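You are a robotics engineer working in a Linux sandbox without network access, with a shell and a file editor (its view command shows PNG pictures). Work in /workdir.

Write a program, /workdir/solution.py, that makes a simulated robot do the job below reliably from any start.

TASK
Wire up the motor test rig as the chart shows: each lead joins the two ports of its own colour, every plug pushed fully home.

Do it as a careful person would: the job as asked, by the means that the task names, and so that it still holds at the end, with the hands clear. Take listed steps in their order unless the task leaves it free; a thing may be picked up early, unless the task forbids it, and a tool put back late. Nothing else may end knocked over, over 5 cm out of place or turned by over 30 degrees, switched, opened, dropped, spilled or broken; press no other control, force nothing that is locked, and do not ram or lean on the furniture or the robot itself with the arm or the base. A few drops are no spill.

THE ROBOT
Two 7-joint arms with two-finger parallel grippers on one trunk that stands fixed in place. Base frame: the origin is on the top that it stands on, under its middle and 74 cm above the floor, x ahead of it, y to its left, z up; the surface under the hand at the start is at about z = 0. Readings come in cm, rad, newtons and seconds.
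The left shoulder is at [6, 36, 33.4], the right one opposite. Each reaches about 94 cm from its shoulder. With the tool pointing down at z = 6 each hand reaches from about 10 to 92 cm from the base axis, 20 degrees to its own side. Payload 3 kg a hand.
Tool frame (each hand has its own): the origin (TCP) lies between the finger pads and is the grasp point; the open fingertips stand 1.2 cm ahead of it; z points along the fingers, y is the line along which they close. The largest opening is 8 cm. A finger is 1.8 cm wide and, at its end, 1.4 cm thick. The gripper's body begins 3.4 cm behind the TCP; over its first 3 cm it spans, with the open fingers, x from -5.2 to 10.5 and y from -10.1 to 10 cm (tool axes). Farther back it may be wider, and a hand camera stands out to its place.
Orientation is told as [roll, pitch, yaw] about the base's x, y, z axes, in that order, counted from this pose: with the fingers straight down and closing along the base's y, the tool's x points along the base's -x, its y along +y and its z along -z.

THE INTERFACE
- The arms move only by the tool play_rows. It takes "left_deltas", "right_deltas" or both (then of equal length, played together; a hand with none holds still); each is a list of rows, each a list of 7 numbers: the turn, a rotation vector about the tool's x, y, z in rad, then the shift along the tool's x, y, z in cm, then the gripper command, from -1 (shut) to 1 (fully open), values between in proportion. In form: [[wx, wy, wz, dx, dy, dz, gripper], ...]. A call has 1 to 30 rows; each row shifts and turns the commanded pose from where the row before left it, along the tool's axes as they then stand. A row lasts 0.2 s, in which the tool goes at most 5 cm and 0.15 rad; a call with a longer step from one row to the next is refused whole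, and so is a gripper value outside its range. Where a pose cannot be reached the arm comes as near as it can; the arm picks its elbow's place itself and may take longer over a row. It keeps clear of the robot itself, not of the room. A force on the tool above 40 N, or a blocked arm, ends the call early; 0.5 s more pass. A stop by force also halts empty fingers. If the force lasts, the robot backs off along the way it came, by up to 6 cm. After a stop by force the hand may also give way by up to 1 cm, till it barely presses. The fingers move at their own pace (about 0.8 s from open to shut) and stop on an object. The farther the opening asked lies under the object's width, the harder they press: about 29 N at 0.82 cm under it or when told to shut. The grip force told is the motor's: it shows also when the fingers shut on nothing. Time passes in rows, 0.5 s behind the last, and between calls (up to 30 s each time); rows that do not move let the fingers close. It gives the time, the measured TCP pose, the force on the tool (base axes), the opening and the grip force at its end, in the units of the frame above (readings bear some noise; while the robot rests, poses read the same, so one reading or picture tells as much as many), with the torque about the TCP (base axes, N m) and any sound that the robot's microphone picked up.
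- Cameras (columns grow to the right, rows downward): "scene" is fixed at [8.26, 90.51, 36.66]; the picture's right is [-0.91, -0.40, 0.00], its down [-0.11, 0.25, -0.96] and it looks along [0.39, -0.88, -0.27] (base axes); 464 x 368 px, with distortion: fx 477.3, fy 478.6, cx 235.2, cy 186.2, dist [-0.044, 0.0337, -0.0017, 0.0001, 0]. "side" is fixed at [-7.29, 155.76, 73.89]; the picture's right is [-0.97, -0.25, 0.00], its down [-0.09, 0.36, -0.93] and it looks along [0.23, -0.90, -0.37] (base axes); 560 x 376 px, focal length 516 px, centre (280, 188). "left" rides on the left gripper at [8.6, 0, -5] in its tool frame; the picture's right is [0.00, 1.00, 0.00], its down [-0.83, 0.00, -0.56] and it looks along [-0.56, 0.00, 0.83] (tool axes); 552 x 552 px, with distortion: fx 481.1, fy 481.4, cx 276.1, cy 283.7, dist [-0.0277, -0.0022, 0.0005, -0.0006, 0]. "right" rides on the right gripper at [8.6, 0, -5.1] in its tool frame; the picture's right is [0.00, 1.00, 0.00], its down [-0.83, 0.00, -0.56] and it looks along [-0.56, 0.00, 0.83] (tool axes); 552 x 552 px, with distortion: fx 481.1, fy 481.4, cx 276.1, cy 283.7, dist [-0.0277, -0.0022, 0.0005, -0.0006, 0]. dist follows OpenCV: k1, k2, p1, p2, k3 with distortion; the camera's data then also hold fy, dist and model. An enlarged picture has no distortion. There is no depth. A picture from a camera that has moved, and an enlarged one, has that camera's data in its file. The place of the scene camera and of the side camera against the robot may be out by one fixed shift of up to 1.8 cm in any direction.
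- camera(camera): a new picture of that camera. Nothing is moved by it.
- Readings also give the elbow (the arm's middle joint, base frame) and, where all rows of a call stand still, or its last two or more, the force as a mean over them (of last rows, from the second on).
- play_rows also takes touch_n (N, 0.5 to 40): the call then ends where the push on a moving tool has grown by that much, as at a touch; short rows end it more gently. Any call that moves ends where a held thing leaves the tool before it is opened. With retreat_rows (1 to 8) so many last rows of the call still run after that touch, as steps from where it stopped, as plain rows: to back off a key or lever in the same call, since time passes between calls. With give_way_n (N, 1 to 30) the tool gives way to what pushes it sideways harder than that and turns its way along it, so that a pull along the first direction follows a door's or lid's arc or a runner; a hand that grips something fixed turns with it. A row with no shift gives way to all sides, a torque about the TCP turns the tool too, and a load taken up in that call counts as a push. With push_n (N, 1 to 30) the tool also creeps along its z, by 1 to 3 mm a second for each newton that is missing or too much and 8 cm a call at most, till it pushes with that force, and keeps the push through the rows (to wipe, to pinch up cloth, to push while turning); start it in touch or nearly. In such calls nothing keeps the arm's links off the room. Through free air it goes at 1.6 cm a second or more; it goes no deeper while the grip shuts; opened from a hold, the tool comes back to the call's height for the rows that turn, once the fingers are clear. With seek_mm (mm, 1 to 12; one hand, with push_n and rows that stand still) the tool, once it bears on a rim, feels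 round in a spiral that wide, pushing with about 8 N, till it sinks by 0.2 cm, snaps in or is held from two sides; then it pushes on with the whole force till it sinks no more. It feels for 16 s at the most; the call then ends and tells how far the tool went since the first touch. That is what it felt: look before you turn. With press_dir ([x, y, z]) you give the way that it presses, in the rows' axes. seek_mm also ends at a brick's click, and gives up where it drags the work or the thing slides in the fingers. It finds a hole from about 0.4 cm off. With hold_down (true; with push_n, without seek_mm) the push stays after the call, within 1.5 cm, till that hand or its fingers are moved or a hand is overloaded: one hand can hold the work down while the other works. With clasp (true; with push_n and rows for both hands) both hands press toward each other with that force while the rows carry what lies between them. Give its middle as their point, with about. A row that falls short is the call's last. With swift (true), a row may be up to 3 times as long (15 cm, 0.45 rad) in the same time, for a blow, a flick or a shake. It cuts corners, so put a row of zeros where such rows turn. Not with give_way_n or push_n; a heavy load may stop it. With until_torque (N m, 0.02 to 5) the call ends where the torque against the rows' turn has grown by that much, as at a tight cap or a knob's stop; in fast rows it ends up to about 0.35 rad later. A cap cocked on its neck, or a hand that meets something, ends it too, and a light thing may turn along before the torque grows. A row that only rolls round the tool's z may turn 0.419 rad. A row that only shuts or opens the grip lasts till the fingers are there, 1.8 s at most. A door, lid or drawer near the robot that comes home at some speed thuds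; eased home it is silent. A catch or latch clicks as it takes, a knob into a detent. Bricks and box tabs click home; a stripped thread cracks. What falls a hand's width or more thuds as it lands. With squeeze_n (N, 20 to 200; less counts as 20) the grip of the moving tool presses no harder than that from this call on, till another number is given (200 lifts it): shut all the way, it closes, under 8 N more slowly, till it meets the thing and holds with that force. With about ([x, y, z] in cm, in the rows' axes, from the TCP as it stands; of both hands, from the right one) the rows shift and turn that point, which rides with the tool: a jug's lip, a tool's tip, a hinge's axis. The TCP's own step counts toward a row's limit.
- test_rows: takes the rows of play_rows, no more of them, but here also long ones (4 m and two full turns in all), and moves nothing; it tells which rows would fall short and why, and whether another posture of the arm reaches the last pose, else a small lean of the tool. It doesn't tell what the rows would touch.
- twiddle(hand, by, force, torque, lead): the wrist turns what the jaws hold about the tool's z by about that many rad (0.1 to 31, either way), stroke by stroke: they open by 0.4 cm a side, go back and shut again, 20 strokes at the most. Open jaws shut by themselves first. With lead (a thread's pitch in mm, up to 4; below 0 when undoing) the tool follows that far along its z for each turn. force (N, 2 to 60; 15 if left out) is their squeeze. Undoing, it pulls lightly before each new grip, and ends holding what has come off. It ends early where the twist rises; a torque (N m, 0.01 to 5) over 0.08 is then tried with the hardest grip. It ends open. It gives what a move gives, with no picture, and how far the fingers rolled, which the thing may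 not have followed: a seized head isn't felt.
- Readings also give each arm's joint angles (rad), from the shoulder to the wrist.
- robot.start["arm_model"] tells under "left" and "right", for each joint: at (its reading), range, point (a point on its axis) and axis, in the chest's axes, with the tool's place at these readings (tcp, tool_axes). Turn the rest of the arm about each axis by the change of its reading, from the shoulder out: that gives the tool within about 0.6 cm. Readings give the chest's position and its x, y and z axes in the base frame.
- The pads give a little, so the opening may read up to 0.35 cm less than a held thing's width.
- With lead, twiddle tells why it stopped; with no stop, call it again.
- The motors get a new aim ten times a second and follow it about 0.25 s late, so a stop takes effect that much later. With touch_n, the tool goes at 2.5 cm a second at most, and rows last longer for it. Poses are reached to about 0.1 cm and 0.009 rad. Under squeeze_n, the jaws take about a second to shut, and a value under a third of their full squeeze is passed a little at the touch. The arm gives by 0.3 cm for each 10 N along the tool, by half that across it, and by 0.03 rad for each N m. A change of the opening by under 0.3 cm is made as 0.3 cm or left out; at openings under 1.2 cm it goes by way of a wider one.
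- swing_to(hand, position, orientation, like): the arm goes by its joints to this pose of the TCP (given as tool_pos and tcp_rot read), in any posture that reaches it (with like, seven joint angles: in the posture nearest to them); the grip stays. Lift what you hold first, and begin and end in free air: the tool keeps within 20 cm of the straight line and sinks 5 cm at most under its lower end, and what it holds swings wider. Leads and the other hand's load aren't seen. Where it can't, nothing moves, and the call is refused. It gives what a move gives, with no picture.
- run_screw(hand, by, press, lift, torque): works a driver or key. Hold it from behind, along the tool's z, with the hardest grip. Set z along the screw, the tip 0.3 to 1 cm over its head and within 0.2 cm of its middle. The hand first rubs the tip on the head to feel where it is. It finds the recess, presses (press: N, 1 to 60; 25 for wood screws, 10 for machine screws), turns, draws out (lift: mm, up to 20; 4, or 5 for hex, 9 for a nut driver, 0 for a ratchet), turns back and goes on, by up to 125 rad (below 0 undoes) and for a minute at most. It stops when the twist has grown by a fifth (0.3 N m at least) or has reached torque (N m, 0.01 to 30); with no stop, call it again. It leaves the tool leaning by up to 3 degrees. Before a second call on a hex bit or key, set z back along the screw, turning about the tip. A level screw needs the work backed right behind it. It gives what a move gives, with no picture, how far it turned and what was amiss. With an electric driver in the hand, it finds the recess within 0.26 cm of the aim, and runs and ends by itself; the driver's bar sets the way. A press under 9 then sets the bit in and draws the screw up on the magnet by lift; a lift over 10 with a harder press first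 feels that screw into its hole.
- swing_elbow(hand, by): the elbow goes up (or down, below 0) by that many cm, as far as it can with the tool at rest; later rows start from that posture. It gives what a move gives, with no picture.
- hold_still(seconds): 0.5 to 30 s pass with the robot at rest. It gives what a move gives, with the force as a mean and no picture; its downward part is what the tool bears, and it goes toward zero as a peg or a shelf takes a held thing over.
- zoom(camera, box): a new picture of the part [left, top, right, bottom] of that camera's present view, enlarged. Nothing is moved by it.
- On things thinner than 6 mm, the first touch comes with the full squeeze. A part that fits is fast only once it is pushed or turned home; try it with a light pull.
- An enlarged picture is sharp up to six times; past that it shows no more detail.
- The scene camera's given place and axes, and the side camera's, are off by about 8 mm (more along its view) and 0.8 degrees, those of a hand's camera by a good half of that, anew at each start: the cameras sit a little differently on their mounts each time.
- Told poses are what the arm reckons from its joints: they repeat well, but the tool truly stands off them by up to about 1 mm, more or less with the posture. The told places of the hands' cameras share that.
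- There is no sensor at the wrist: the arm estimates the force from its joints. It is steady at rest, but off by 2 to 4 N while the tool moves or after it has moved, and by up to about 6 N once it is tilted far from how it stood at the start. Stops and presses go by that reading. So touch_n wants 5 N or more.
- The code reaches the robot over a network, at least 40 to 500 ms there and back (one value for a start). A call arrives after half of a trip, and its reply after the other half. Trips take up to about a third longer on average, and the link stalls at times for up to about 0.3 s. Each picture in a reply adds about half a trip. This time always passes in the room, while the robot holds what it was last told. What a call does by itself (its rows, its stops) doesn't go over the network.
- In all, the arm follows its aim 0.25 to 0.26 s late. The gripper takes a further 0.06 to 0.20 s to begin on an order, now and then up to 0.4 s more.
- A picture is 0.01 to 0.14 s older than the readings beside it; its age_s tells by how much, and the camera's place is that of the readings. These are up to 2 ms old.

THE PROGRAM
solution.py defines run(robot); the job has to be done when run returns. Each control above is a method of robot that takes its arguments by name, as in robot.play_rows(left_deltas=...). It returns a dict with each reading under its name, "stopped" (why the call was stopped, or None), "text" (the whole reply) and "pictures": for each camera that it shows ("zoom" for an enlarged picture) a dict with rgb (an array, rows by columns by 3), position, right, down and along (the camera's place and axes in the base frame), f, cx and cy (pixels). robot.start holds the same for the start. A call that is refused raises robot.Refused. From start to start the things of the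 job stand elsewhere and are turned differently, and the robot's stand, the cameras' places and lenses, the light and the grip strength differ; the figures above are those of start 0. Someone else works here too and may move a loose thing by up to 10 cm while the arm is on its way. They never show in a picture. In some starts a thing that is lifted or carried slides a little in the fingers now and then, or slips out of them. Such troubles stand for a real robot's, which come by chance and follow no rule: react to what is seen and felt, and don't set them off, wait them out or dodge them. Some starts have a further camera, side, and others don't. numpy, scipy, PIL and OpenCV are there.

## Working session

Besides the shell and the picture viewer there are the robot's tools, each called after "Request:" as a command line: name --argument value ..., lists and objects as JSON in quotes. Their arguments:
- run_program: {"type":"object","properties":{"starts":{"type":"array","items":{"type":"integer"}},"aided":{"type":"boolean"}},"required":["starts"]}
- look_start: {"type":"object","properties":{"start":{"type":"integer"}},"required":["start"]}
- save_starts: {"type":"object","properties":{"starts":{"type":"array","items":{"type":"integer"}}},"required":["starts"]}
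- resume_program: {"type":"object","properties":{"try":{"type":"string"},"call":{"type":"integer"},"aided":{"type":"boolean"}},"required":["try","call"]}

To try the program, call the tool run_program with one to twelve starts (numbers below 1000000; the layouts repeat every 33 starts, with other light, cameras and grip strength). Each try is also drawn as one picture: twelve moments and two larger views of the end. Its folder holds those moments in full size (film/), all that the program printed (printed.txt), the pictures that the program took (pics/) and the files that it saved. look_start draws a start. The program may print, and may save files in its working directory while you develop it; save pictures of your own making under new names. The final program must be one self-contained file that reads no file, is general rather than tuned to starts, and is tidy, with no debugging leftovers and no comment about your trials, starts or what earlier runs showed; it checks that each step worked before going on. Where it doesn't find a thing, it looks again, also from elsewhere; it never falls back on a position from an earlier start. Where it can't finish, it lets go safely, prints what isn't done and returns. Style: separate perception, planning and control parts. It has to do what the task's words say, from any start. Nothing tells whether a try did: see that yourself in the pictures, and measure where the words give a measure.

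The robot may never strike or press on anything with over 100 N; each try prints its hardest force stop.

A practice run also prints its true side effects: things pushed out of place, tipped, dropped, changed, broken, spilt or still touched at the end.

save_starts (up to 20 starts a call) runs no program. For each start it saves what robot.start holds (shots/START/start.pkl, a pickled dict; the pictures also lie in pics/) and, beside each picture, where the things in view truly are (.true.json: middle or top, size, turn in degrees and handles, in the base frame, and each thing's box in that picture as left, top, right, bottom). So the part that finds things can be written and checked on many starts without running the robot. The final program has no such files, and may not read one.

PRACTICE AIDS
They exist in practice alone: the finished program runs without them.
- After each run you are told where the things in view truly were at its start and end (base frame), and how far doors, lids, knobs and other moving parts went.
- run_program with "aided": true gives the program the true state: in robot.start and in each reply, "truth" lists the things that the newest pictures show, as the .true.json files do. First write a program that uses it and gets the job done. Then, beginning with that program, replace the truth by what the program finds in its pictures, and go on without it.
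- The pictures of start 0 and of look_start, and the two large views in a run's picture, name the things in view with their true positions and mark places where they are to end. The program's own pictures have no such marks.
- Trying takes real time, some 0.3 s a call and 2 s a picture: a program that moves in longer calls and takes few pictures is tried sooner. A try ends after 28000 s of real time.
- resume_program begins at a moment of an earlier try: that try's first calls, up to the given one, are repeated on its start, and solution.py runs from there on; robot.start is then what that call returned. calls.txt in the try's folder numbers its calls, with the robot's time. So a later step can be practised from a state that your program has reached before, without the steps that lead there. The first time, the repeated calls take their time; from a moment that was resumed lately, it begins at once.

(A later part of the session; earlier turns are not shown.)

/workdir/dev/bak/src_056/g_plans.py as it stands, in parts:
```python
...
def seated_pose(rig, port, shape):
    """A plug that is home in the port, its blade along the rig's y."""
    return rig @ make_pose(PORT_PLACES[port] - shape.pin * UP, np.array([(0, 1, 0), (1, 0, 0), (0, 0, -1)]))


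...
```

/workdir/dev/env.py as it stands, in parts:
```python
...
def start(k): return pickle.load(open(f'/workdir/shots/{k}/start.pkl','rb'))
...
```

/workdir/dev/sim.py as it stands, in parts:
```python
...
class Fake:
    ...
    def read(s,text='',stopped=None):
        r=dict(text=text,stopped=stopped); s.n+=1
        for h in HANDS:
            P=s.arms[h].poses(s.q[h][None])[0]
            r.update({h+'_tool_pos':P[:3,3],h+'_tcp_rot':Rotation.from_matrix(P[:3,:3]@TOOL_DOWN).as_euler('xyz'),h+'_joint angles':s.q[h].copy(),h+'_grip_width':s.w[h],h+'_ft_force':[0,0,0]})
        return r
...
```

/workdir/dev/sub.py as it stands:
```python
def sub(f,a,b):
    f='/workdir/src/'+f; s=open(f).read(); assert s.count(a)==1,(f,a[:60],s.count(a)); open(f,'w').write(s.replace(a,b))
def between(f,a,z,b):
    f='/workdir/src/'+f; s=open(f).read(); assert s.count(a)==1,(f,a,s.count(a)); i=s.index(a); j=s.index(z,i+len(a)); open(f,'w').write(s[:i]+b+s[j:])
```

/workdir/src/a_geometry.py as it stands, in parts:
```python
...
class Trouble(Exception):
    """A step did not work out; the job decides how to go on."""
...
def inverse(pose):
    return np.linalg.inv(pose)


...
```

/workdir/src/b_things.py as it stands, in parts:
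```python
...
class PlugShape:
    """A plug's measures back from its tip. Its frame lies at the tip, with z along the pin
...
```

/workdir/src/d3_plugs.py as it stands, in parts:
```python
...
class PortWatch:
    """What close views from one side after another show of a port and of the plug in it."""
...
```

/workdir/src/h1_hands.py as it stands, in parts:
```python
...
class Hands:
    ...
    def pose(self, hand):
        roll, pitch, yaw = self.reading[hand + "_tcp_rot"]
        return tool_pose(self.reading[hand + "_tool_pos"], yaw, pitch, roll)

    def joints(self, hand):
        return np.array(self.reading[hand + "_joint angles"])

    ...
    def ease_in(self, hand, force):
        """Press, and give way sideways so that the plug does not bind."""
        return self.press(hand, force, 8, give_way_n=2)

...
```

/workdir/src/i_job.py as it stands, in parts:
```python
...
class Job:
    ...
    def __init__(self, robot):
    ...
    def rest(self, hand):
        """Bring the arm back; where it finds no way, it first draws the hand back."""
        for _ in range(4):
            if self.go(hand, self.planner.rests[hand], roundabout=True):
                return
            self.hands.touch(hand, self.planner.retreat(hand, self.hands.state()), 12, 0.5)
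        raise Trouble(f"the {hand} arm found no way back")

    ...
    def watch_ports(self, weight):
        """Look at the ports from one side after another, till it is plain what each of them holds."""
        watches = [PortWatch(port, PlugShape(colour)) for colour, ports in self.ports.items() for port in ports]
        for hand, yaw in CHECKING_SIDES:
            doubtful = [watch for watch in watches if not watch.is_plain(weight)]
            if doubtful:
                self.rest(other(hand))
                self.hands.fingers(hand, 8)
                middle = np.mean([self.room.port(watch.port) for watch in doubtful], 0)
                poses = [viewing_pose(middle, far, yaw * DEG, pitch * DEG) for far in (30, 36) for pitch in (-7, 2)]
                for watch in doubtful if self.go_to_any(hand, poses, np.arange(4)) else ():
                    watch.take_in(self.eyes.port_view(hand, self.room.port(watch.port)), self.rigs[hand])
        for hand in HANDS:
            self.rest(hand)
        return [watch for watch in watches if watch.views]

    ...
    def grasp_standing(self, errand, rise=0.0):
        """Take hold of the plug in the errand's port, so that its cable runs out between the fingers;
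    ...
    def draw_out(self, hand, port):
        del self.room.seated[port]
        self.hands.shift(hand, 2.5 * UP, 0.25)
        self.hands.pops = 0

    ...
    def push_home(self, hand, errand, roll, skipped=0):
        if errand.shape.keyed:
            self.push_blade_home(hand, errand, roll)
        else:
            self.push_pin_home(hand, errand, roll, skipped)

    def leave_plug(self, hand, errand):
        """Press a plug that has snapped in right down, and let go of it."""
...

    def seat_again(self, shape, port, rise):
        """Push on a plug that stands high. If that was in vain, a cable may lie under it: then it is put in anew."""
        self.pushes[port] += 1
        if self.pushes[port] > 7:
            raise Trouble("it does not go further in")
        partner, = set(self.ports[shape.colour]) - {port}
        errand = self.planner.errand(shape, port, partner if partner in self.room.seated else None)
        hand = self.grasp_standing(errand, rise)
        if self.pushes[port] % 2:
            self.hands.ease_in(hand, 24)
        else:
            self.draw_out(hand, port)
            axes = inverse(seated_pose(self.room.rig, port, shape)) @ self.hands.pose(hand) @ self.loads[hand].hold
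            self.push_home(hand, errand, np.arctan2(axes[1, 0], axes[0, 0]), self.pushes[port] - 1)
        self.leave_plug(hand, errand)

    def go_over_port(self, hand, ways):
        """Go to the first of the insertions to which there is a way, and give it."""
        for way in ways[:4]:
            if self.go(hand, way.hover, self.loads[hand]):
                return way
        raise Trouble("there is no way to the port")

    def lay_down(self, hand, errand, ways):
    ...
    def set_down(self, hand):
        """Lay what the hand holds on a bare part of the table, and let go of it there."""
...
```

```bash
cd /workdir; sed -n 1,330p src/g_plans.py
```

```text
CAMERA = make_pose((8.6, 0, -5), np.column_stack([(0, 1, 0), unit((-0.83, 0, -0.56)), unit((-0.56, 0, 0.83))]))
STRAIGHT_DOWN = 34 * DEG        # the tool's pitch at which its camera looks straight down
HOVER = 5.0
ELBOW_ROOM = 35.0               # an upright tool cannot come nearer to its own shoulder
PICK_OPENING, PINCH_OPENING, TAKE_OPENING, RELEASE_OPENING = 2.0, 3.2, 4.0, 1.7
ROLLS = np.arange(-180, 180, 15) * DEG
GRIP_DEPTHS = (1.3, 0.72, 0.4)
TWIST_STEP = 7 * DEG
SLIDING = 0.5                   # how far a plug may slide in the fingers as it is pushed home
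FRONT_GRIP = 0.7                # how much of a plug's body lies between the pads that pick it up

# How far out from the port and how high over its seat the hand goes to lay the free plug down.
LAYING_WAY = ((21, 18), (17, 14), (9, 8), (0, HOVER))
BEARINGS = np.array([flat(angle) for angle in np.arange(0, 360, 10) * DEG])

# An errand brings a plug to a port. Either the lead's other plug is home at the anchor, or layings has
# each hand's cost of laying it down at each bearing from the port. curls has that of each bearing for the cable.
Errand = namedtuple("Errand", "shape port anchor_port anchor layings curls")
Pick = namedtuple("Pick", "cost hand way pose hover")
Insertion = namedtuple("Insertion", "cost roll pose hover")
Meeting = namedtuple("Meeting", "cost giving leaving taking hover roll curl outlet")


def cheapest(costs, count):
    """The indices of the lowest finite costs."""
    order = np.argsort(costs)[:count]
    return order[np.isfinite(costs[order])]


def viewing_pose(target, distance, yaw, pitch):
    pose = tool_pose((0, 0, 0), yaw, pitch)
    camera = pose @ CAMERA
    return shifted(pose, target - distance * camera[:3, 2] - camera[:3, 3])


def rest_pose(side):
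    return tool_pose((37, side * 37, 44), -side * 90 * DEG)


def slanted_poses(side, random, count=50000):
    """Random turns of a tool that points down and toward the other arm."""
    angles = random.uniform((0, 110 * DEG, -np.pi), (np.pi, 165 * DEG, np.pi), (count, 3)) * (-side, 1, 1)
    poses = np.tile(np.eye(4), (count, 1, 1))
    poses[:, :3, :3] = Rotation.from_euler("ZYZ", angles).as_matrix()
    return poses


def inline_hold(shape, depth):
    """A plug that points along the fingers, which reach so deep over its body."""
    return make_pose((0, 0, FINGERTIP + shape.shoulder - depth))


def hands_gap(links):
    """The gap between the hands for each pose of the taker in the giver's frame."""
    giver, taker = hand_balls(PICK_OPENING), hand_balls(TAKE_OPENING)
    return ball_gap(giver[None, :, :3], giver[:, 3], apply(links, taker[:, :3]), taker[:, 3], False)


def hand_links(hold, grip):
    """For each roll, where the taker is in the giver's frame as a plug passes from the hold to the grip,
    and the least gap between the hands as the one comes and the other goes."""
    links = hold @ np.array([turn("z", roll) for roll in ROLLS]) @ inverse(grip)
    stages = [backed(links, back) for back in (0, 2, 4)] + [shifted(links, back * UP) for back in (1.5, 3, HOVER)]
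    return links, np.min([hands_gap(stage) for stage in stages], 0)


def bearing_of(directions):
    """The index of the bearing that is nearest to each direction."""
    return (directions @ BEARINGS.T).argmax(-1)


def turning_cost(anchor):
    """The cost of each rad that an arm turns with a lead in its hand."""
    return 0.2 if anchor is None else 0.6


def laying_costs(layings, curl):
    """The cost of each bearing for the free plug if the cable tends to this side."""
    return layings + 4 * np.arccos(np.clip(BEARINGS @ unit(curl * (1, 1, 0)), -1, 1)) ** 2


class SlotSearch:
    """Where to try next for a slot that should take a blade at the mouth's pose, but may lie a little off."""

    def __init__(self, mouth):
        self.mouth = mouth
        self.offsets = grid((-0.48, -0.48), (0.49, 0.49), 0.04, 0).reshape(-1, 3)
        self.chances = (1 + (length(self.offsets) / 0.27) ** 2) ** -3

    def best(self):
        return self.mouth @ make_pose(self.offsets[self.chances.argmax()])

    def rule_out(self, plug):
        for pose, sureness in ((plug, 0.9), (self.best(), 0.3)):
            misses = (self.offsets - (inverse(self.mouth) @ pose)[:3, 3])[:, :2] / (0.09, 0.11)
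            self.chances *= 1 - sureness * np.exp(-length(misses) ** 4)


class Planner(Router):
    """Chooses grasps, meetings of the hands, and ways to the ports."""

    def __init__(self, start, room, floor):
        super().__init__(start, room)
        self.floor = floor
        self.mishaps = np.zeros((0, 3))
        self.laid = np.zeros((PORT_COUNT, len(BEARINGS)))       # the cost of laying a lead as it was laid before
        self.gripped = 0 * self.laid                            # and that of taking a plug as it was tried before
        self.slants = {hand: slanted_poses(arm.side, self.random) for hand, arm in self.arms.items()}
        self.rests = {hand: arm.postures(rest_pose(arm.side)[None])[0][0] for hand, arm in self.arms.items()}

    def note_mishap(self, place):
        self.mishaps = np.vstack([self.mishaps, place])

    def note_laying(self, port, out):
        self.laid[port] += 3 * np.maximum(BEARINGS @ out, 0) ** 8

    def note_grip(self, port, across):
        self.gripped[port] += 5 * (BEARINGS @ across) ** 4

    @contextlib.contextmanager
    def venture(self, place):
        """Note the place if what is done there fails."""
        try:
            yield
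        except Trouble:
            self.note_mishap(place)
            raise

    def dislike(self, places, reach=4):
        """The cost of trying again where a step has failed."""
        gaps = length((places[..., None, :] - self.mishaps)[..., :2])
        return 3 * np.maximum(1 - gaps / reach, 0).sum(-1)

    def crampedness(self, hand, places, allowance=0):
        """By how much the places lie too near the hand's shoulder."""
        return np.maximum(ELBOW_ROOM - allowance - length((places - self.arms[hand].points[0])[..., :2]), 0)

    def approaches(self, hand, poses, opening, back=0.0, near=None, pull=0.15):
        """For each pose: the posture there, the posture drawn back from it, and their cost."""
        arm = self.arms[hand]
        joints, cost = arm.postures(poses, near, pull)
        hover, reached = arm.follow(joints, backed(poses, back))
        room = np.minimum(self.room_clearance(hand, joints, opening, False), self.room_clearance(hand, hover, opening))
        cost = cost + arm.strain(hover) + 0.3 * np.maximum(2 - room, 0)
        return joints, hover, np.where(reached & (room > 0.3), cost, np.inf)

    def clear_of_partner(self, hand, joints, opening, partner=None):
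        partner = self.rests[other(hand)] if partner is None else partner
        return self.arm_clearance(hand, joints, opening, partner[None], 8) > 2.5

    def follows(self, hand, joints, poses, margin=0.2):
        """The postures in which the arm passes through the poses, as far as it freely can."""
        arm, postures = self.arms[hand], [joints]
        least = np.minimum(np.minimum(LEAST_MARGINS, margin), arm.margins(joints) - 0.02)
        for pose in poses:
            joints, reached = arm.follow(postures[-1][None], pose)
            if not reached[0] or (arm.margins(joints) < least).any():
                break
            postures.append(joints[0])
        postures = np.array(postures)
        free = (self.room_clearance(hand, postures, 1, False) > 0.3) & self.clear_of_partner(hand, postures, 1)
        return postures[1:][np.cumprod(free[1:]) > 0]

    def lift(self, hand, joints, pose, load, toward=np.zeros(3)):
        """Where to lift a plug to from the pose: the share of the wanted way that the arm can go,
        the tool's pose there, and its posture."""
        end = apply(pose @ load.hold, (0, 0, -load.shape.end))
        if load.anchor is None:
            way = toward + max(Load.HANG + 0.5 - end[2], 0) * UP
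        else:
            way = 3 * unit(load.anchor - end) * (1, 1, 0) + max(9 - end[2], 0) * UP
        first = shifted(pose, min(way[2], 3) * UP)
        best = (0, first, joints)
        for aside in [np.zeros(3)] + [r * length(way) * flat(a * DEG) for r in (0.2, 0.4) for a in range(0, 360, 45)]:
            poses = [first, *straight(first, shifted(pose, way + aside), 2.5)]
            postures = self.follows(hand, joints, poses)
            share = len(postures) / len(poses) - 0.01 * length(aside)
            if share > best[0]:
                best = (share, poses[len(postures) - 1], postures[-1])
            if len(postures) == len(poses):
                break
        return best

    def withdrawals(self, hand, joints, pose, outlet):
        """Ways for fingers that have just left a plug to get clear of all cables: each an opening,
        a step aside, and the poses of a rise till a cable that hung on them would be taut.

        A cable may lie on the top of a pad, so on the first they open wide and step back from the outlet."""
        first = [(opening, -outlet * aside, 0) for opening in (5.5, 3.5, RELEASE_OPENING) for aside in (3, 1.5, 0)]
        others = [(RELEASE_OPENING, 0, 0), (3.5, 3 if outlet > 0 else -3, 0), (3.5, 0, 3), (3.5, 0, -3), (3.5, 3, 0)]
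        for options in [first] + [[option] for option in others]:
            for opening, *aside in options:
                corner = pose @ make_pose((*aside, 0))
                step = straight(pose, corner, 1.1)
                rise = self.longest_rise(hand, joints, step)
                free = len(rise) > 10 and self.finger_clearance(np.vstack([step, rise]), opening).min() > 0.1
                if free or (opening, *aside) == first[-1]:
                    yield opening, step, rise
                    break

    def longest_rise(self, hand, joints, step):
        """Poses that draw the fingers back after the step; where the wrist needs that, the tool turns as it goes."""
        rises = []
        for twist in np.array((0, 30, -30, 60, -60)) * DEG:
            poses = straight(step[-1], backed(step[-1], 16) @ turn("z", twist), 0.55)
            rises.append(poses[:max(len(self.follows(hand, joints, [*step, *poses], 0.1)) - len(step), 4)])
            if len(rises[-1]) == len(poses):
                break
        return max(rises, key=len)

    def retreat(self, hand, state):
        """The tool's pose a few cm back or up from where it is, where the arm has the most room."""
        (joints, opening), partner = state[hand], state[other(hand)]
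        arm = self.arms[hand]
        pose = arm.poses(joints[None])[0]
        poses = np.array([shifted(backed(pose, back), up * UP) for back, up in ((4, 0), (3, 3), (0, 4), (0, 0))])
        postures, reached = arm.follow(np.tile(joints, (len(poses), 1)), poses)
        room = np.minimum(self.room_clearance(hand, postures, opening),
                          self.arm_clearance(hand, postures, opening, partner[0][None], partner[1]))
        room[-1] = min(room[-1], 0.5)
        return poses[np.argmax(np.where(reached & (arm.margins(postures).min(1) > 0.05), room, -np.inf))]

    def headroom(self, pose, load):
        """How far the hand and its plug can go straight down."""
        drops = np.arange(0, pose[2, 3], 0.5)
        room = self.load_clearance(np.array([shifted(pose, -drop * UP) for drop in drops]), load, 6)
        return drops[max(np.cumprod(room > 0.5).sum() - 1, 0)]

    def load_clearance(self, poses, load, opening=1.1):
        return np.minimum(self.hand_clearance(self.room.distance, poses, opening),
                          self.room.distance((poses @ load.hold)[:, :3, 3]))

    def finger_clearance(self, poses, opening):
        balls = finger_balls(opening)
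        return (self.room.distance(apply(poses, balls[:, :3])) - balls[:, 3]).min(-1)

    # --- picking up --------------------------------------------------------------------------------

    def lowered(self, pose, opening, bites, play):
        """The tool over a thing at the pose's place, with some play left to the room and the fingertips
        past that place by the greater of the bites, or at least by the lesser; or None."""
        poses = np.array([backed(pose, FINGERTIP - past) for past in np.arange(*bites, -0.04)])
        free = np.minimum(self.finger_clearance(poses, opening), self.finger_clearance(poses, 1.1)) > play
        return poses[free.argmax()] if free.any() else None

    def front_grasp(self, shape, plug, flip, lean, bank, play=0.1):
        """The tool's pose that has the pads on the plug's front end. It is square to the plug but for
        the lean, which is over 0 toward the cable, and banks about it to keep a finger over an edge."""
        pitch = -np.cos(flip) * (lean + np.arcsin(plug[2, 2]))
        place = apply(plug, (0, 0, -shape.pin - FRONT_GRIP / 2))
        pose = tilted(tool_pose(place, np.arctan2(plug[1, 2], plug[0, 2]) + flip, pitch), bank * plug[:3, 2])
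        pose = pose @ make_pose((-np.cos(flip) * (PAD - FRONT_GRIP) / 2, 0, 0))
        return self.lowered(pose, PICK_OPENING, (0.6, -0.05), play)

    def clutter(self, tools, opening):
        """The cost of what lies under the open fingers: cables give way, but plugs do not."""
        strip = grid((-1, opening / 2 + 0.05), (1.01, opening / 2 + 1.5), 0.2, FINGERTIP).reshape(-1, 3)
        points = apply(tools, np.vstack([strip, strip * (1, -1, 1)]))
        leads, plugs = (self.floor.sample(points, cover).mean(-1) for cover in self.floor.cover())
        return np.where(plugs < 0.15, 20 * leads + 80 * plugs, np.inf)

    def reachable(self, grasps, opening, back=HOVER):
        """Picks from (cost, way, pose) of grasps, the best first. Places of repeated failures are left out."""
        poses = np.array([pose for *_, pose in grasps]).reshape(-1, 4, 4)
        dislikes = self.dislike(poses[:, :3, 3])
        fit = (dislikes < 4.5) & (self.hand_clearance(self.room.distance, poses, opening) > 0)
        for far in np.arange(0.7, back, 0.7):
            fit &= self.finger_clearance(backed(poses, far), opening) > 0
        loops = np.maximum(-self.hand_clearance(self.room.loop_distance, poses, opening), 0)
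        costs = np.where(fit, dislikes + self.clutter(poses, opening) + 0.4 * loops, np.inf)
        grasps = ranked((cost + more, way, pose) for (cost, way, pose), more in zip(grasps, costs))[:200]
        picks = []
        for hand in HANDS if grasps else ():
            poses = np.array([pose for *_, pose in grasps])
            joints, hover, strain = self.approaches(hand, poses, opening, back)
            strain += 15 * np.maximum(np.abs(joints[:, 0]) - 1.3, 0)
            strain[~self.clear_of_partner(hand, joints, opening)] = np.inf
            picks += [Pick(cost + more, hand, way, pose, posture)
                      for (cost, way, pose), posture, more in zip(grasps, hover, strain)]
        return ranked(picks)

    def picks(self, shape, plug):
        """The grasps by the plug's front end that leave room for the other hand, the best first."""
        grasps = []
        for flip, lean in itertools.product((0, np.pi), np.arange(-12, 19, 6) * DEG):
            options = []
            for bank in np.array((0, -8, 8, -16, 16)) * DEG:
                pose = self.front_grasp(shape, plug, flip, lean, bank)
                if pose is not None:
                    bite = FINGERTIP - apply(inverse(pose) @ plug, -(shape.pin + FRONT_GRIP / 2) * UP)[2]
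                    options.append((12 * max(0.3 - bite, 0) + 3 * (abs(lean) + abs(bank)), (flip, lean, bank), pose))
            for cost, way, pose in ranked(options)[:2]:
                gaps = hand_links(inverse(pose) @ plug, inline_hold(shape, GRIP_DEPTHS[0]))[1]
                if gaps.max() > 0.7:
                    grasps.append((cost + np.mean(gaps < 0.8), way, pose))
        return self.reachable(grasps, PICK_OPENING)

    def on_lead(self, shape, plug):
        """(place, yaw) of spots anywhere on a loose lead, of which this may be a plug."""
        return [(place + self.room.floor_height(place) * UP, yaw) for place, yaw in self.floor.strands(shape.colour)
                if plug is None or length(place - shape.centre(plug)) < 15]

    @staticmethod
    def at_plug(shape, plug):
        """(place, yaw) of spots on and just behind a plug."""
        return [(place, np.arctan2(plug[1, 2], plug[0, 2]))
                for place in shape.points(plug, *np.arange(shape.pin + 0.7, shape.end + 2, 0.7))]

    def pinches(self, spots):
        """The grasps of a lead at these spots, the best first.

        Jaws that come in askew turn the lead as they shut; jaws that lean take it with their lower corners."""
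        grasps = []
        for (place, yaw), flip, skew, lean in itertools.product(spots, (0, np.pi), np.arange(-45, 46, 15) * DEG,
                                                                np.array((0, 15, -15, 30, -30)) * DEG):
            pose = tool_pose(place, yaw + flip + skew, lean) @ make_pose((0.6 * np.sign(lean), 0, 0))
            pose = self.lowered(pose, PINCH_OPENING, (1.6, -0.05 if lean else 0.1), 0.02)
            if pose is not None:
                cramped = max(8 - self.room.distance(backed(pose, 8)[:3, 3]), 0)
                grasps.append((2 * abs(skew) + 5 * abs(lean) + 0.2 * cramped, None, pose))
        return self.reachable(grasps, PINCH_OPENING, 3)

    def useful_picks(self, errand, plug, curl):
        """The grasps from which the plug can be brought to its port, the best first."""
        picks, tried = [], set()
        takers = {hand: self.takers_grip(other(hand), errand) for hand in HANDS}
        for pick in self.picks(errand.shape, plug):
            if (pick.hand, pick.way[0]) not in tried and takers[pick.hand]:
                tried.add((pick.hand, pick.way[0]))
                load = Load(errand.shape, inverse(pick.pose) @ plug, errand.anchor, curl @ pick.pose[:3, :3])
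```

```bash
cd /workdir; grep -n "class PortWatch" -A 110 src/d3_plugs.py; cat src/e_arm.py
```

```text
255:class PortWatch:
256-    """What close views from one side after another show of a port and of the plug in it."""
257-
258-    def __init__(self, port, shape):
259-        self.port, self.shape = port, shape
260-        self.seat = seated_pose(np.eye(4), port, shape)
261-        self.slack = 0.06 if shape.keyed else 0.085     # a plug that stands higher over its seat is not home
262-        self.signs = 0.0        # over 0 for a plug in the port, under 0 for an open hole
263-        self.agreement = 0.0    # the weight of the views that have the plug home, less twice that of the others
264-        self.views, self.doubts = [], []
265-
266-    def take_in(self, view, rig):
267-        """Tie the view to the port's disc, which leaves out the errors of the camera's place, and weigh it."""
268-        place = apply(rig, PORT_PLACES[self.port])
269-        offset = locate_discs(view, place[None], 0.2, 0.45)[0] - place
270-        seen, slant = length(offset) < 0.35, length(unit(view.place - place)[:2])
271-        self.signs -= 2 * (hole_contrast(view, rig, self.port, self.shape.keyed) > 0.38)
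272-        view.pose = inverse(shifted(rig, offset if seen else np.zeros(3))) @ view.pose
273-        self.views.append(view)
274-        self.doubts.append(0.01 if seen else 0.08)
275-        rise, fit = self.measure(self.views[-1:], self.doubts[-1:], (0, 0.4, 0.8), 0.01)
276-        self.signs += np.clip(10 * (fit - 0.48), -1.5, 1.5)
277-        self.agreement += max(fit - 0.42, 0.01) * slant * (1 if seen else 0.2) * (1 if -0.1 < rise < self.slack else -2)
278-
279-    def measure(self, views, doubts, guesses, lean):
280-        """How high the plug stands by the best fit to all these views at once, and how well that fits."""
281-        pose, fits = max((fit_plug(views, doubts, self.shape, shifted(self.seat, rise * UP),
282-                                   (0.02, 0.02, 0.3, lean, lean), 0.0, (0.2, 0.12, 0.1)) for rise in guesses),
283-                         key=lambda result: sum(result[1]))
284-        return (self.shape.centre(pose) - self.shape.centre(self.seat))[2], np.mean(fits)
285-
286-    def rise(self):
287-        return self.measure(self.views, self.doubts, (0, 0.2, 0.4, 0.7), 0.02)[0]
288-
289-    def is_plain(self, weight):
290-        """Whether the port is open, or views of so much weight agree that its plug is home."""
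291-        return self.signs < -3.1 or self.signs > 1 and self.agreement > weight
292-
293-    def is_empty(self):
294-        return self.signs < 0
295-
296-    def is_amiss(self):
297-        """Whether a single view gives cause to look again."""
298-        return self.is_empty() or self.rise() > 2 * self.slack


# =============================================================================
# Planning: the arms, the room, and ways through it
# =============================================================================

def finger_balls(opening):
    """The fingers as balls (x, y, z, radius) in the tool frame."""
    y = opening / 2
    return np.array([ball for s in (-1, 1) for ball in (
        *[(x, s * (y + d), 0.85, 0.36) for x in (-0.56, 0.56) for d in (0.35, 1.05)],
        (0, s * (y + 0.8), -0.3, 0.95), (0, s * (y + 1.3), -2.2, 1.3))])


FINGER_BALLS = len(finger_balls(0))
PALM_BALLS = np.array([*[(x, y, -4.2, 0.8) for x in (-1.25, 1.25) for y in np.linspace(-9.4, 9.4, 11)],
                       *[(0, y, -7.2, 3.1) for y in np.linspace(-7.2, 7.2, 7)],
                       *[(x, y, -9.0, 1.0) for x in (-1.6, 1.6) for y in (-9.3, 9.3)],
                       *[(-4.4, y, z, 0.85) for y in (-1.2, 1.2) for z in (-6.3, -8.5)],
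                       (9.0, 0, -5.7, 1.8), (7.0, 0, -7.6, 0.8), (5.5, 0, -9.0, 0.8),
                       (0, 6.5, -13.5, 2.8), (0, 0, -13.0, 4.8), (0, 0, -18.0, 5.0), (0, 0, -23.5, 5.5)])
LEAST_MARGINS = np.array([0.2, 0.2, 0.2, 0.07, 0.25, 0.27, 0.27])       # how near each joint may come to its stops


def hand_balls(opening):
    return np.vstack([finger_balls(opening), PALM_BALLS])


def ball_gap(centres, radii, other_centres, other_radii, fingers=True):
    """The least gap between the balls of two hands or arms, with or without that between their fingers."""
    squares = ((centres ** 2).sum(-1)[:, :, None] + (other_centres ** 2).sum(-1)[:, None]
               - 2 * centres @ other_centres.swapaxes(1, 2))
    gaps = np.sqrt(np.maximum(squares, 0)) - radii[:, None] - other_radii
    if not fingers:
        gaps[:, :FINGER_BALLS, :FINGER_BALLS] = np.inf
    return gaps.min((1, 2))


class Arm:
    """Kinematics of one arm, for many postures at once."""

    def __init__(self, start, hand):
        model = start["arm_model"][hand]
        chest = make_pose(start["chest position"], np.array(start["chest axes"]).T)
        self.side = 1 if hand == "left" else -1
        self.at = np.array(model["at"])
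        self.points = apply(chest, model["point"])
        self.axes = unit(np.array(model["axis"]) @ chest[:3, :3].T)
        self.tool = chest @ make_pose(model["tcp"], Rotation.from_matrix(np.array(model["tool_axes"]).T).as_matrix())
        self.low, self.high = np.array(model["range"]).T
        self.skew = np.array([np.cross(np.eye(3), axis) for axis in self.axes])

    def frames(self, joints):
        """The tool's poses, and a point on each joint's axis with that axis."""
        change = (joints - self.at)[..., None, None]
        turns = np.eye(3) + np.sin(change) * self.skew + (1 - np.cos(change)) * (self.skew @ self.skew)
        axes, shift = np.tile(np.eye(3), (len(joints), 1, 1)), np.zeros((len(joints), 3))
        points, lines = [], []
        for i in range(7):
            points.append(axes @ self.points[i] + shift)
            lines.append(axes @ self.axes[i])
            axes = axes @ turns[:, i]
            shift = points[-1] - axes @ self.points[i]
        poses = np.tile(np.eye(4), (len(joints), 1, 1))
        poses[:, :3, :3], poses[:, :3, 3] = axes @ self.tool[:3, :3], axes @ self.tool[:3, 3] + shift
        return poses, np.stack(points, 1), np.stack(lines, 1)

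    def poses(self, joints):
        return self.frames(joints)[0]

    def margins(self, joints):
        return np.minimum(joints - self.low, self.high - joints)

    def step(self, joints, goals, ease=0.0, damping=1e-4, turning=1.0):
        """One least-squares step toward the goals; ease moves the elbow toward a restful posture."""
        poses, points, lines = self.frames(joints)
        jacobian = np.concatenate([np.cross(lines, poses[:, None, :3, 3] - points) / 100, turning * lines], 2)
        spin = Rotation.from_matrix(goals[..., :3, :3] @ poses[:, :3, :3].transpose(0, 2, 1)).as_rotvec()
        error = np.concatenate([(goals[..., :3, 3] - poses[:, :3, 3]) / 100, turning * spin], 1)
        wish = np.maximum(0.55 - (joints - self.low), 0) - np.maximum(0.55 - (self.high - joints), 0)
        wish[:, 2] -= 0.12 * joints[:, 2]
        elbow = points[:, 3]
        outward = self.side * np.cross(lines[:, :3], elbow[:, None] - points[:, :3])[..., 1]
        wish[:, :3] += 0.003 * outward * (np.clip(self.side * elbow[:, 1:2], 20, 36) - self.side * elbow[:, 1:2])
        wish *= ease
        need = error - (wish[:, None] @ jacobian)[:, 0]
        gram = jacobian.transpose(0, 2, 1) @ jacobian + damping * np.eye(6)
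        move = wish + (jacobian @ np.linalg.solve(gram, need[..., None]))[..., 0]
        return joints + move / np.maximum(1, np.abs(move).max(1, keepdims=True) / 0.6), length(error)

    def follow(self, joints, goals):
        """The postures that the arm takes by itself on a short way to the goals."""
        for _ in range(4):
            joints, error = self.step(joints, goals)
        return joints, error < 3e-3

    def strain(self, joints):
        """How awkward postures are; infinite where they will not do."""
        margins = self.margins(joints)
        elbow = self.frames(joints)[1][:, 3]
        cost = (np.maximum(1 - margins / 0.5, 0) ** 2).sum(1) + 0.2 * joints[:, 2] ** 2
        fit = (margins > LEAST_MARGINS).all(1)
        return np.where(fit & (elbow[:, 2] > 42) & (np.abs(elbow[:, 1] * self.side - 26) < 13), cost, np.inf)

    def postures(self, goals, near=None, pull=0.15):
        """The best posture for each goal, and its cost: its strain, and pull for each rad away from near."""
        seeds = np.array([[0.5, 0.2, 0, 2.3, a, 0.8, b] for a in (-1.6, 0, 1.6) for b in (-2.8, -0.8, 1.2)])
        joints, targets = np.tile(seeds, (len(goals), 1)), np.repeat(goals, len(seeds), 0)
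        for i in range(26):
            joints, error = self.step(joints, targets, ease=0.7 * (i < 22), damping=2e-3 if i < 18 else 1e-4)
            joints = np.clip(joints, self.low, self.high)
        cost = np.where(error < 2e-3, self.strain(joints), np.inf).reshape(len(goals), -1)
        joints = joints.reshape(len(goals), -1, 7)
        if near is not None:
            cost = cost + pull * length(joints - near[..., None, :])
        return joints[np.arange(len(goals)), cost.argmin(1)], cost.min(1)

    def balls(self, joints, opening):
        """Centres and radii of balls that fill the arm, the hand first."""
        poses, points, lines = self.frames(joints)
        hand = hand_balls(opening)
        shoulder, upper, elbow, wrist = (points[:, i] for i in (0, 2, 3, 4))
        along, across = -self.side * lines[:, 4], lines[:, 5]
        links = [(wrist, 5.5), (wrist + 8 * across, 5.5), (wrist - 9 * along + 8 * across, 4.0),
                 (wrist - 17 * along + 6 * across, 4.5), (wrist - 25 * along + across, 6.0),
                 (wrist - 33 * along, 6.5), (elbow - 5 * lines[:, 3], 6.5), (elbow + 5 * lines[:, 3], 6.5),
                 (0.25 * shoulder + 0.75 * upper, 7.0)]
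        centres = np.concatenate([apply(poses, hand[:, :3]), np.stack([c for c, _ in links], 1)], 1)
        return centres, np.r_[hand[:, 3], [r for _, r in links]]
```

```bash
cd /workdir; cat dev/sub.py; cat > /tmp/e.py <<'EOF'
exec(open('dev/sub.py').read())
sub('i_job.py', '''        watches = [PortWatch(port, PlugShape(colour)) for colour, ports in self.ports.items() for port in ports]
''', '''        watches = [PortWatch(port, PlugShape(colour), self.pushes[port] > 0)
                   for colour, ports in self.ports.items() for port in ports]
''')
sub('d3_plugs.py', '''    def __init__(self, port, shape):
        self.port, self.shape = port, shape
        self.seat = seated_pose(np.eye(4), port, shape)
        self.slack = 0.06 if shape.keyed else 0.085     # a plug that stands higher over its seat is not home
''', '''    def __init__(self, port, shape, suspect=False):
        self.port, self.shape = port, shape
        self.seat = seated_pose(np.eye(4), port, shape)
        self.slack = 0.05 if suspect else 0.06 if shape.keyed else 0.085    # a plug that stands higher is not home
''')
between('i_job.py', '''    def seat_again(self, shape, port, rise):''', '''    def go_over_port(''', '''    def seat_again(self, shape, port, rise):
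        """Push on a plug that stands high. If that was in vain, a cable may lie under it:
        then it is put in anew, and if that was in vain too, it is laid down for a fresh start."""
        self.pushes[port] += 1
        if self.pushes[port] > 7:
            raise Trouble("it does not go further in")
        partner, = set(self.ports[shape.colour]) - {port}
        errand = self.planner.errand(shape, port, partner if partner in self.room.seated else None)
        hand = self.grasp_standing(errand, rise)
        if self.pushes[port] % 3 == 1:
            self.hands.ease_in(hand, 24)
            self.leave_plug(hand, errand)
        elif self.pushes[port] % 3 == 2:
            self.draw_out(hand, port)
            axes = inverse(seated_pose(self.room.rig, port, shape)) @ self.hands.pose(hand) @ self.loads[hand].hold
            self.push_home(hand, errand, np.arctan2(axes[1, 0], axes[0, 0]), (self.pushes[port] + 1) // 3)
            self.leave_plug(hand, errand)
        else:
            self.draw_out(hand, port)
            self.set_down(hand)
            self.rest(hand)

''')
sub('g_plans.py', '''            strain += 15 * np.maximum(np.abs(joints[:, 0]) - 1.3, 0)
''', '''            strain += 15 * np.maximum(np.abs(joints[:, 0]) - 1.3, 0)
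            strain += 3 * ((joints[:, 5] < 0.3) & (np.abs(joints[:, 4]) > 1.8))     # the wrist would flip in the lift
''')
EOF
python3 /tmp/e.py; grep -n "def seat_again" -A 26 src/i_job.py; sed -n 330,608p src/g_plans.py
```

```text
def sub(f,a,b):
    f='/workdir/src/'+f; s=open(f).read(); assert s.count(a)==1,(f,a[:60],s.count(a)); open(f,'w').write(s.replace(a,b))
def between(f,a,z,b):
    f='/workdir/src/'+f; s=open(f).read(); assert s.count(a)==1,(f,a,s.count(a)); i=s.index(a); j=s.index(z,i+len(a)); open(f,'w').write(s[:i]+b+s[j:])
468:    def seat_again(self, shape, port, rise):
469-        """Push on a plug that stands high. If that was in vain, a cable may lie under it:
470-        then it is put in anew, and if that was in vain too, it is laid down for a fresh start."""
471-        self.pushes[port] += 1
472-        if self.pushes[port] > 7:
473-            raise Trouble("it does not go further in")
474-        partner, = set(self.ports[shape.colour]) - {port}
475-        errand = self.planner.errand(shape, port, partner if partner in self.room.seated else None)
476-        hand = self.grasp_standing(errand, rise)
477-        if self.pushes[port] % 3 == 1:
478-            self.hands.ease_in(hand, 24)
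479-            self.leave_plug(hand, errand)
480-        elif self.pushes[port] % 3 == 2:
481-            self.draw_out(hand, port)
482-            axes = inverse(seated_pose(self.room.rig, port, shape)) @ self.hands.pose(hand) @ self.loads[hand].hold
483-            self.push_home(hand, errand, np.arctan2(axes[1, 0], axes[0, 0]), (self.pushes[port] + 1) // 3)
484-            self.leave_plug(hand, errand)
485-        else:
486-            self.draw_out(hand, port)
487-            self.set_down(hand)
488-            self.rest(hand)
489-
490-    def go_over_port(self, hand, ways):
491-        """Go to the first of the insertions to which there is a way, and give it."""
492-        for way in ways[:4]:
493-            if self.go(hand, way.hover, self.loads[hand]):
494-                return way
                tried.add((pick.hand, pick.way[0]))
                load = Load(errand.shape, inverse(pick.pose) @ plug, errand.anchor, curl @ pick.pose[:3, :3])
                share, _, joints = self.lift(pick.hand, pick.hover, pick.pose, load)
                for meeting in self.meetings(pick.hand, joints, load, errand, *takers[pick.hand], tries=30)[:1]:
                    picks.append(pick._replace(cost=pick.cost + 6 * (1 - share) + meeting.cost))
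        return ranked(picks)

    # --- plugging in -------------------------------------------------------------------------------

    def errand(self, shape, port, anchor_port):
        """The cable should keep off the open ports, and tend to where the lead's other plug is to be."""
        place, anchor = self.room.port(port), None if anchor_port is None else self.room.port(anchor_port)
        roots = np.array([place] if anchor is None else [place, (place + anchor) / 2])
        cables = (roots[:, None, None] + np.arange(2, 8)[:, None, None] * BEARINGS).reshape(-1, len(BEARINGS), 3)
        curls = sum(np.maximum(1 - length((cables - self.room.port(index))[..., :2]).min(0) / 3, 0)
                    for index in range(PORT_COUNT) if index != port and index not in self.room.seated)
        if anchor is not None:
            curls = curls + np.maximum(BEARINGS @ unit(place - anchor), 0)
            return Errand(shape, port, anchor_port, anchor, None, dict.fromkeys(HANDS, curls))
        costs, starts = self.layings(shape, port), place + LAYING_WAY[0][0] * BEARINGS
        layings = {hand: costs + 1.5 * self.crampedness(hand, starts, 5) for hand in HANDS}
        curls = {hand: curls + [laying_costs(layings[hand], curl).min() for curl in BEARINGS] for hand in HANDS}
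        return Errand(shape, port, None, None, layings, curls)

    def insertions(self, hand, errand, hold, rolls, near=None, curl=None, play=-0.15):
        """The ways to push a held plug home that leave the fingers so much play, the best first."""
        seat = seated_pose(self.room.rig, errand.port, errand.shape)
        poses = np.array([seat @ turn("z", roll) @ inverse(hold) for roll in rolls])
        fingers = self.finger_clearance(poses, RELEASE_OPENING)
        rolls, poses, fingers = (np.array(column)[fingers > play] for column in (rolls, poses, fingers))
        if not len(poses):
            return []
        joints, hover, cost = self.approaches(hand, poses, RELEASE_OPENING, HOVER, near, turning_cost(errand.anchor))
        cost[~self.clear_of_partner(hand, joints, RELEASE_OPENING)] = np.inf
        pushed = self.finger_clearance(shifted(poses, -SLIDING * UP), 1.1)
        cost += np.maximum(0.5 - fingers, 0) + 20 * np.maximum(0.1 - fingers, 0) + 10 * np.maximum(-pushed, 0)
        if curl is not None:
            cost += errand.curls[hand][bearing_of(poses[:, :3, :3] @ curl)]
            cost += self.winding(hand, near, hover, curl, errand.anchor)
        return ranked(map(Insertion, cost, rolls, poses, hover))

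    def winding(self, hand, starts, goals, curls, anchor):
        """The cost of winding a cable that leads to the anchor round the fingers, on each way between postures."""
        if anchor is None:
            return 0.0
        ways = np.linspace(starts + 0 * goals, goals, 16)
        anchors = apply(inverse(self.arms[hand].poses(ways.reshape(-1, 7))), anchor + 3 * UP)
        angles = np.angle((anchors @ (1, 1j, 0)).reshape(len(ways), -1) * (curls @ (1, -1j, 0)))
        excess = np.maximum(np.abs(np.unwrap(angles, axis=0)[-1]) - 100 * DEG, 0)
        return 1.5 * excess + 2 * np.maximum(excess - 1, 0) ** 2

    def takers_grip(self, hand, errand):
        """The deepest grip that leaves the hand a fair choice of ways to bring the plug home, and those ways."""
        options = []
        for shallowness, depth in enumerate(GRIP_DEPTHS):
            grip = inline_hold(errand.shape, depth)
            insertions = self.insertions(hand, errand, grip, ROLLS, play=0.2)
            if insertions:
                options.append((shallowness ** 2 - np.sqrt(len(insertions)), grip, insertions))
        return ranked(options)[0][1:] if options else None

    def entries(self, errand, load, tool, favoured):
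        """Ways to bring a plug over its port, each as shifts from the tool's pose at the seat.

        They come straight down and, to push away a cable that may lie there, from the side by turns."""
        shape, mouth = errand.shape, self.room.port(errand.port) + 2 * UP
        last = (shape.pin + 0.4) * UP

        def free(shifts):
            poses = np.array([shifted(tool, by) for by in shifts])
            plug = self.room.distance(shape.points(poses @ load.hold, 0, shape.pin + 0.3, shape.shoulder - 0.5))
            return ((plug > (0.1, 0.7, 0.7)).all()
                    and (self.hand_clearance(self.room.distance, poses, 2 * shape.radius) > 0.2).all())

        options = []
        for side in BEARINGS[::3]:
            for rise, past in itertools.product((0, 0.3, 0.8, 1.7), (1.2, 0.6, 0)):
                low = (shape.pin + 0.14 + rise) * UP
                if free(low + np.arange(-past, 3.1, 0.3)[:, None] * side):
                    cost = 1.5 * rise - past - side @ favoured - 0.4 * min(self.room.loop_distance(mouth + 3 * side), 2)
                    options.append((cost, side, [3 * side + HOVER * UP, 3 * side + low, low - past * side, low, last]))
                    break
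        while True:
            yield [last]
            if options:
                (_, tried, shifts), *rest = ranked(options)
                options = [(cost + 3 * max(side @ tried, 0) ** 2, side, more) for cost, side, more in rest]
                yield shifts

    def twisting(self, hand, joints, tool, tip):
        """Small turns, in the tool's axes, that twist an upright plug to and fro as far as there is room."""
        pivot, reaches = make_pose(apply(tool, tip)), []
        for step in (TWIST_STEP, -TWIST_STEP):
            poses = np.array([pivot @ turn("z", count * step) @ inverse(pivot) @ tool for count in range(4)])
            room = self.hand_clearance(self.room.distance, poses, 1.1)
            poses = poses[np.cumprod(room > min(room[0] - 0.1, 0.1)) > 0]
            reaches.append(max(len(self.follows(hand, joints, poses[1:])), 1))
        return np.outer(np.repeat((1, -1, 1), (reaches[0], sum(reaches), reaches[1])), TWIST_STEP * tool[2, :3])

    def standing_grasps(self, shape, port):
        """(cost, hand, grip, insertion) of the ways to take a plug in its port, the best first."""
        errand, options, cable = Errand(shape, port, *[None] * 4), [], self.room.seated.pop(port)
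        for hand in HANDS:
            grip, insertions = self.takers_grip(hand, errand) or (None, ())
            options += [(way.cost + 4 * abs(way.pose[:3, 1] @ cable) + self.gripped[port, bearing_of(way.pose[:3, 1])],
                         hand, grip, way) for way in insertions]
        self.room.seated[port] = cable
        return ranked(options)

    # --- handing over ------------------------------------------------------------------------------

    def meetings(self, giver, joints, load, errand, grip, insertions, tries=80):
        """The ways to pass a plug on from the giver in this posture, the best first.

        The taker comes along the plug from behind, with the cable hanging out between its fingers."""
        taker, pull = other(giver), turning_cost(load.anchor)
        now = self.arms[giver].poses(joints[None])[0]
        cost, gives, takes, rolls, cables = self.meeting_poses(giver, load, grip, (now @ load.hold)[:3, 3])
        outlets = np.sign(np.sum(takes[:, :3, 0] * cables, 1))
        curls = ((gives[:, :3, :3] @ load.curl)[:, None] @ takes[:, :3, :3])[:, 0]
        curls = unit(curls + 0.4 * outlets[:, None] * (1, 0, 0))
        onward = np.array([np.where(np.abs(np.sin(rolls - way.roll)) * load.shape.keyed < 0.01, way.cost, np.inf)
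                           + errand.curls[taker][bearing_of(curls @ way.pose[:3, :3].T)]
                           + pull * angle_between(takes, way.pose) for way in insertions])
        cost += (outlets > 0) * (4 if load.shape.keyed else 2)          # there the cable may hang before the camera
        guess = cost + onward.min(0) + pull * angle_between(gives, now)
        best = cheapest(guess, 20 * tries)
        for poses, opening in ((gives[best], PICK_OPENING), (takes[best], TAKE_OPENING)):
            room = self.hand_clearance(self.room.distance, poses, opening)
            loops = self.hand_clearance(self.room.loop_distance, poses, opening)
            tightness = np.where(room > 0.5, 0.3 * np.maximum(2 - room, 0) + 0.5 * np.maximum(-loops, 0), np.inf)
            cost[best] += tightness
            guess[best] += tightness
        best = best[cheapest(guess[best] + self.random.uniform(0, 1, len(best)), tries)]
        if not len(best):
            return []
        ways = [insertions[i] for i in onward[:, best].argmin(0)]
        giving, leaving, giving_cost = self.approaches(giver, gives[best], PICK_OPENING, HOVER, joints, pull)
        goals = np.array([way.hover for way in ways])
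        taking, hover, taking_cost = self.approaches(taker, takes[best], TAKE_OPENING, HOVER, goals, pull)
        taking_cost += self.winding(taker, taking, goals, curls[best], errand.anchor)
        giving_cost += self.winding(giver, joints, giving, -load.hold[:3, 2], errand.anchor)
        cost = cost[best] + giving_cost + taking_cost + [
            way.cost + errand.curls[taker][bearing_of(way.pose[:3, :3] @ curl)] for way, curl in zip(ways, curls[best])]
        cost[self.arm_clearance(taker, taking, TAKE_OPENING, giving, PICK_OPENING, False) < 0.3] = np.inf
        return ranked(map(Meeting, cost, giving, leaving, taking, hover, rolls[best], curls[best], outlets[best]))

    def can_leave(self, giver, meeting):
        """Whether the giver will find a way back from the meeting."""
        state = {giver: (meeting.leaving, PICK_OPENING + 1), other(giver): (meeting.taking, 1.1)}
        return self.route(giver, state, self.rests[giver]) is not None

    def can_take(self, giving, taking):
        """Whether the taker can come to its pose without touching the room or the giver at its own."""
        poses = np.array([backed(taking, back) for back in (0, 2, 4)])
        return min(hands_gap(inverse(giving) @ poses).min(),
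                   self.hand_clearance(self.room.distance, poses, TAKE_OPENING).min()) > 0

    def meeting_poses(self, giver, load, grip, near):
        """Random meetings in which the hands form a V: their cost, the giver's and the taker's poses,
        the taker's roll about the plug, and which way the cable hangs."""
        side = self.arms[giver].side
        links, gaps = hand_links(load.hold, grip)
        choice = self.random.choice(np.flatnonzero(gaps >= min(gaps.max(), 0.8)), len(self.slants[giver]))
        gives = self.slants[giver]
        pointing = (gives[:, :3, :3] @ links[choice, :3, 2:3])[..., 0]
        fit = (pointing[:, 2] < -0.3) & (side * pointing[:, 1] > -0.1) & (gaps[choice] > 0.4)
        gives, choice = gives[fit], choice[fit]
        plugs = gives @ load.hold
        cost, ends, cables = self.meeting_places(load, plugs[:, :3, 2], near)
        gives = shifted(gives, ends - apply(plugs, (0, 0, -load.shape.end)))
        takes = gives @ links[choice]
        askew = np.abs(np.sum(unit(np.cross(plugs[:, :3, 2], cables)) * takes[:, :3, 0], 1))
        cost += 2 * askew + side * (gives[:, 1, 2] - takes[:, 1, 2]) + 0.6 * np.maximum(2 - gaps[choice], 0)
        fit = np.isfinite(cost) & (askew < 0.6)
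        return cost[fit], gives[fit], takes[fit], ROLLS[choice[fit]], cables[fit]

    def meeting_places(self, load, axes, near):
        """Random places for the ends of plugs that point along the axes: their cost, the places,
        and which way the cable hangs."""
        if load.anchor is None:
            ends = self.random.uniform((18, -28, Load.HANG), (42, 28, Load.HANG + 4), axes.shape)
            cables = np.tile(-UP, (len(axes), 1))
            cost = 0.4 * np.maximum(7 - self.room.rig_distance(ends * (1, 1, 0)), 0)
        else:
            ends = load.anchor + self.random.uniform((-14, -14, 6), (14, 14, 17), axes.shape)
            cables = unit(unit(load.anchor + 3 * UP - ends) - 0.5 * UP)
            span = length(ends - 2 * axes - load.anchor - 5 * UP)
            cost = np.where(span < 14, 0.15 * np.abs(span - 11), np.inf)
        doubling = np.maximum(np.sum(axes * cables, 1) - 0.45, 0) + np.maximum(-axes[:, 2] - 0.55, 0)
        return cost + 0.08 * length(ends - near) + 5 * doubling, ends, cables

    # --- laying the free end down ------------------------------------------------------------------

    def awkwardness(self, colour, places, yaws):
        """How hard a plug would be to take that lay at each place and pointed along its yaw."""
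        heights = self.room.floor_height(places)
        tools = np.array([tool_pose(place + 1.5 * flat(yaw) + (height + 1.9) * UP, yaw)
                          for place, yaw, height in zip(places, yaws, heights)])
        rooms = [self.hand_clearance(self.room.distance, tools @ turn("z", flip), PICK_OPENING) for flip in (0, np.pi)]
        return (8 * (np.max(rooms, 0) < 0.3) + 1 * (np.min(rooms, 0) < 0.3) + 2 * heights + self.dislike(places)
                + 6 * self.floor.sample(places, self.floor.crowding(colour))
                + 0.5 * np.maximum(2 - self.room.loop_distance(places + 3 * UP), 0))

    def layings(self, shape, port):
        """For each bearing from the port, the cost of laying the lead's free plug down there.
        The plug comes to rest some way off that bearing, so the neighbouring ones count too."""
        foot, yaws = self.room.port(port) * (1, 1, 0), np.arctan2(BEARINGS[:, 1], BEARINGS[:, 0])
        costs = np.mean([self.awkwardness(shape.colour, foot + far * BEARINGS, yaws) for far in (9, 11, 13, 15)], 0)
        weights = np.maximum(BEARINGS @ BEARINGS.T - np.cos(45 * DEG), 0)
        track = foot + np.arange(10, 25)[:, None, None] * BEARINGS
        crowding = self.floor.sample(track, self.floor.crowding(shape.colour)).mean(0)
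        costs = weights @ costs / weights.sum(1) + 2 * crowding
        return np.where(self.room.distance(track + 1.5 * UP).min(0) > 0.9, costs + self.laid[port], np.inf)

    def lay_downs(self, hand, errand, insertions, curl):
        """Ways to the port that draw the lead's free plug over a bare patch till it lies there, the best
        first. Each is its first posture, its poses, and the insertion that it leads to."""
        options, tries = [], np.zeros(len(BEARINGS))
        for way in insertions:
            costs = laying_costs(errand.layings[hand], way.pose[:3, :3] @ curl)
            options += [(way.cost + cost - costs.min(), bearing, way) for bearing, cost in enumerate(costs)]
        for _, bearing, way in ranked(options):
            out, tries[bearing] = BEARINGS[bearing], tries[bearing] + 1
            for lean in np.array((0, 20, 40)) * DEG if tries[bearing] < 6 else ():
                poses = [shifted(tilted(way.pose, np.cross(out, UP) * lean * far / 21), far * out + z * UP)
                         for far, z in LAYING_WAY]
                backward = chained(poses[::-1], 4)
                postures = self.follows(hand, way.hover, backward)
                if len(postures) == len(backward):
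                    yield postures[-1], poses, way
                    break

    def bare_patches(self, colour, near):
        """Where a loose lead may be laid: the cost, the place of its held part, and the way it is drawn there."""
        places, yaws = grid((8, -36), (48, 37), 2, 0), np.arange(0, 360, 45) * DEG
        costs = np.mean([self.awkwardness(colour, places.reshape(-1, 3), np.full(places[..., 0].size, yaw))
                         for yaw in yaws[::2]], 0).reshape(places.shape[:2])
        costs = np.float32(costs + 0.3 * np.maximum(18 - places[..., 0], 0))
        patches = []
        for place, yaw in itertools.product(places[1:-1:2, 1:-1:2].reshape(-1, 3), yaws):
            strip = place + apply(turn("z", yaw), grid((-18, -4), (4.1, 4.1), 2, 0).reshape(-1, 3))
            cells = (strip - places[0, 0])[:, 1::-1] / 2
            if (cells >= 0).all() and (cells <= np.array(costs.shape[::-1]) - 1).all():
                cost = 2 * lookup(costs, cells).mean() + self.dislike(place - 9 * flat(yaw), 14)
                patches.append((cost + 0.06 * length(place - near), place, flat(yaw)))
        return ranked(patches)

    def patches_around(self, load, near):
        """The same for a plug whose lead is plugged in at its other end."""
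        outs = np.tile(BEARINGS, (4, 1))
        places = load.anchor * (1, 1, 0) + np.repeat((10, 12, 14, 16), len(BEARINGS))[:, None] * outs
        yaws = np.arctan2(outs[:, 1], outs[:, 0])
        costs = np.mean([self.awkwardness(load.shape.colour, places + off, yaws) for off in ring(2.5, 6)], 0)
        free = np.min([self.room.distance(places + far * outs + 1.5 * UP) for far in (-2, 0, 2)], 0) > 0.9
        return ranked(zip(np.where(free, costs + 0.15 * length(places - near), np.inf), places, outs))

    def set_downs(self, hand, joints, load):
        """Ways to put a held lead on the table, the best first: each its first posture and its poses."""
        near = self.arms[hand].poses(joints[None])[0, :3, 3] * (1, 1, 0)
        tail = load.curl if load.hold[2, 2] > 0.7 else -load.hold[:3, 2]
        if load.anchor is None:
            patches, run, drop = self.bare_patches(load.shape.colour, near), 16, Load.HANG
        else:
            patches, run, drop = self.patches_around(load, near), 2, 6
        patches = [(cost + 0.5 * self.crampedness(hand, place - np.outer((0, run), out)).max(), place, out)
                   for cost, place, out in patches]
        for _, place, out in ranked(patches)[:40]:
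            height = self.room.floor_height(place) + max(FINGERTIP, load.hold[2, 3]) + 0.5
            poses = np.array([tool_pose(height * UP, yaw) for yaw in np.arange(0, 360, 30) * DEG])
            poses = shifted(poses, place - load.shape.centre(poses @ load.hold) * (1, 1, 0))
            low, _, cost = self.approaches(hand, poses, 6, HOVER, joints, turning_cost(load.anchor))
            cost += self.winding(hand, joints, low, tail, load.anchor) - 2 * (poses @ load.hold)[:, :3, 2] @ out
            for _, posture, pose in ranked(zip(cost, low, poses))[:3]:
                way = [shifted(pose, drop * UP - run * out), shifted(pose, 2 * UP - out), pose]
                backward = chained(way[::-1], 4)
                postures = self.follows(hand, posture, backward)
                if len(postures) == len(backward) and self.load_clearance(chained(way, 0.5), load).min() > 0.2:
                    yield postures[-1], way
```

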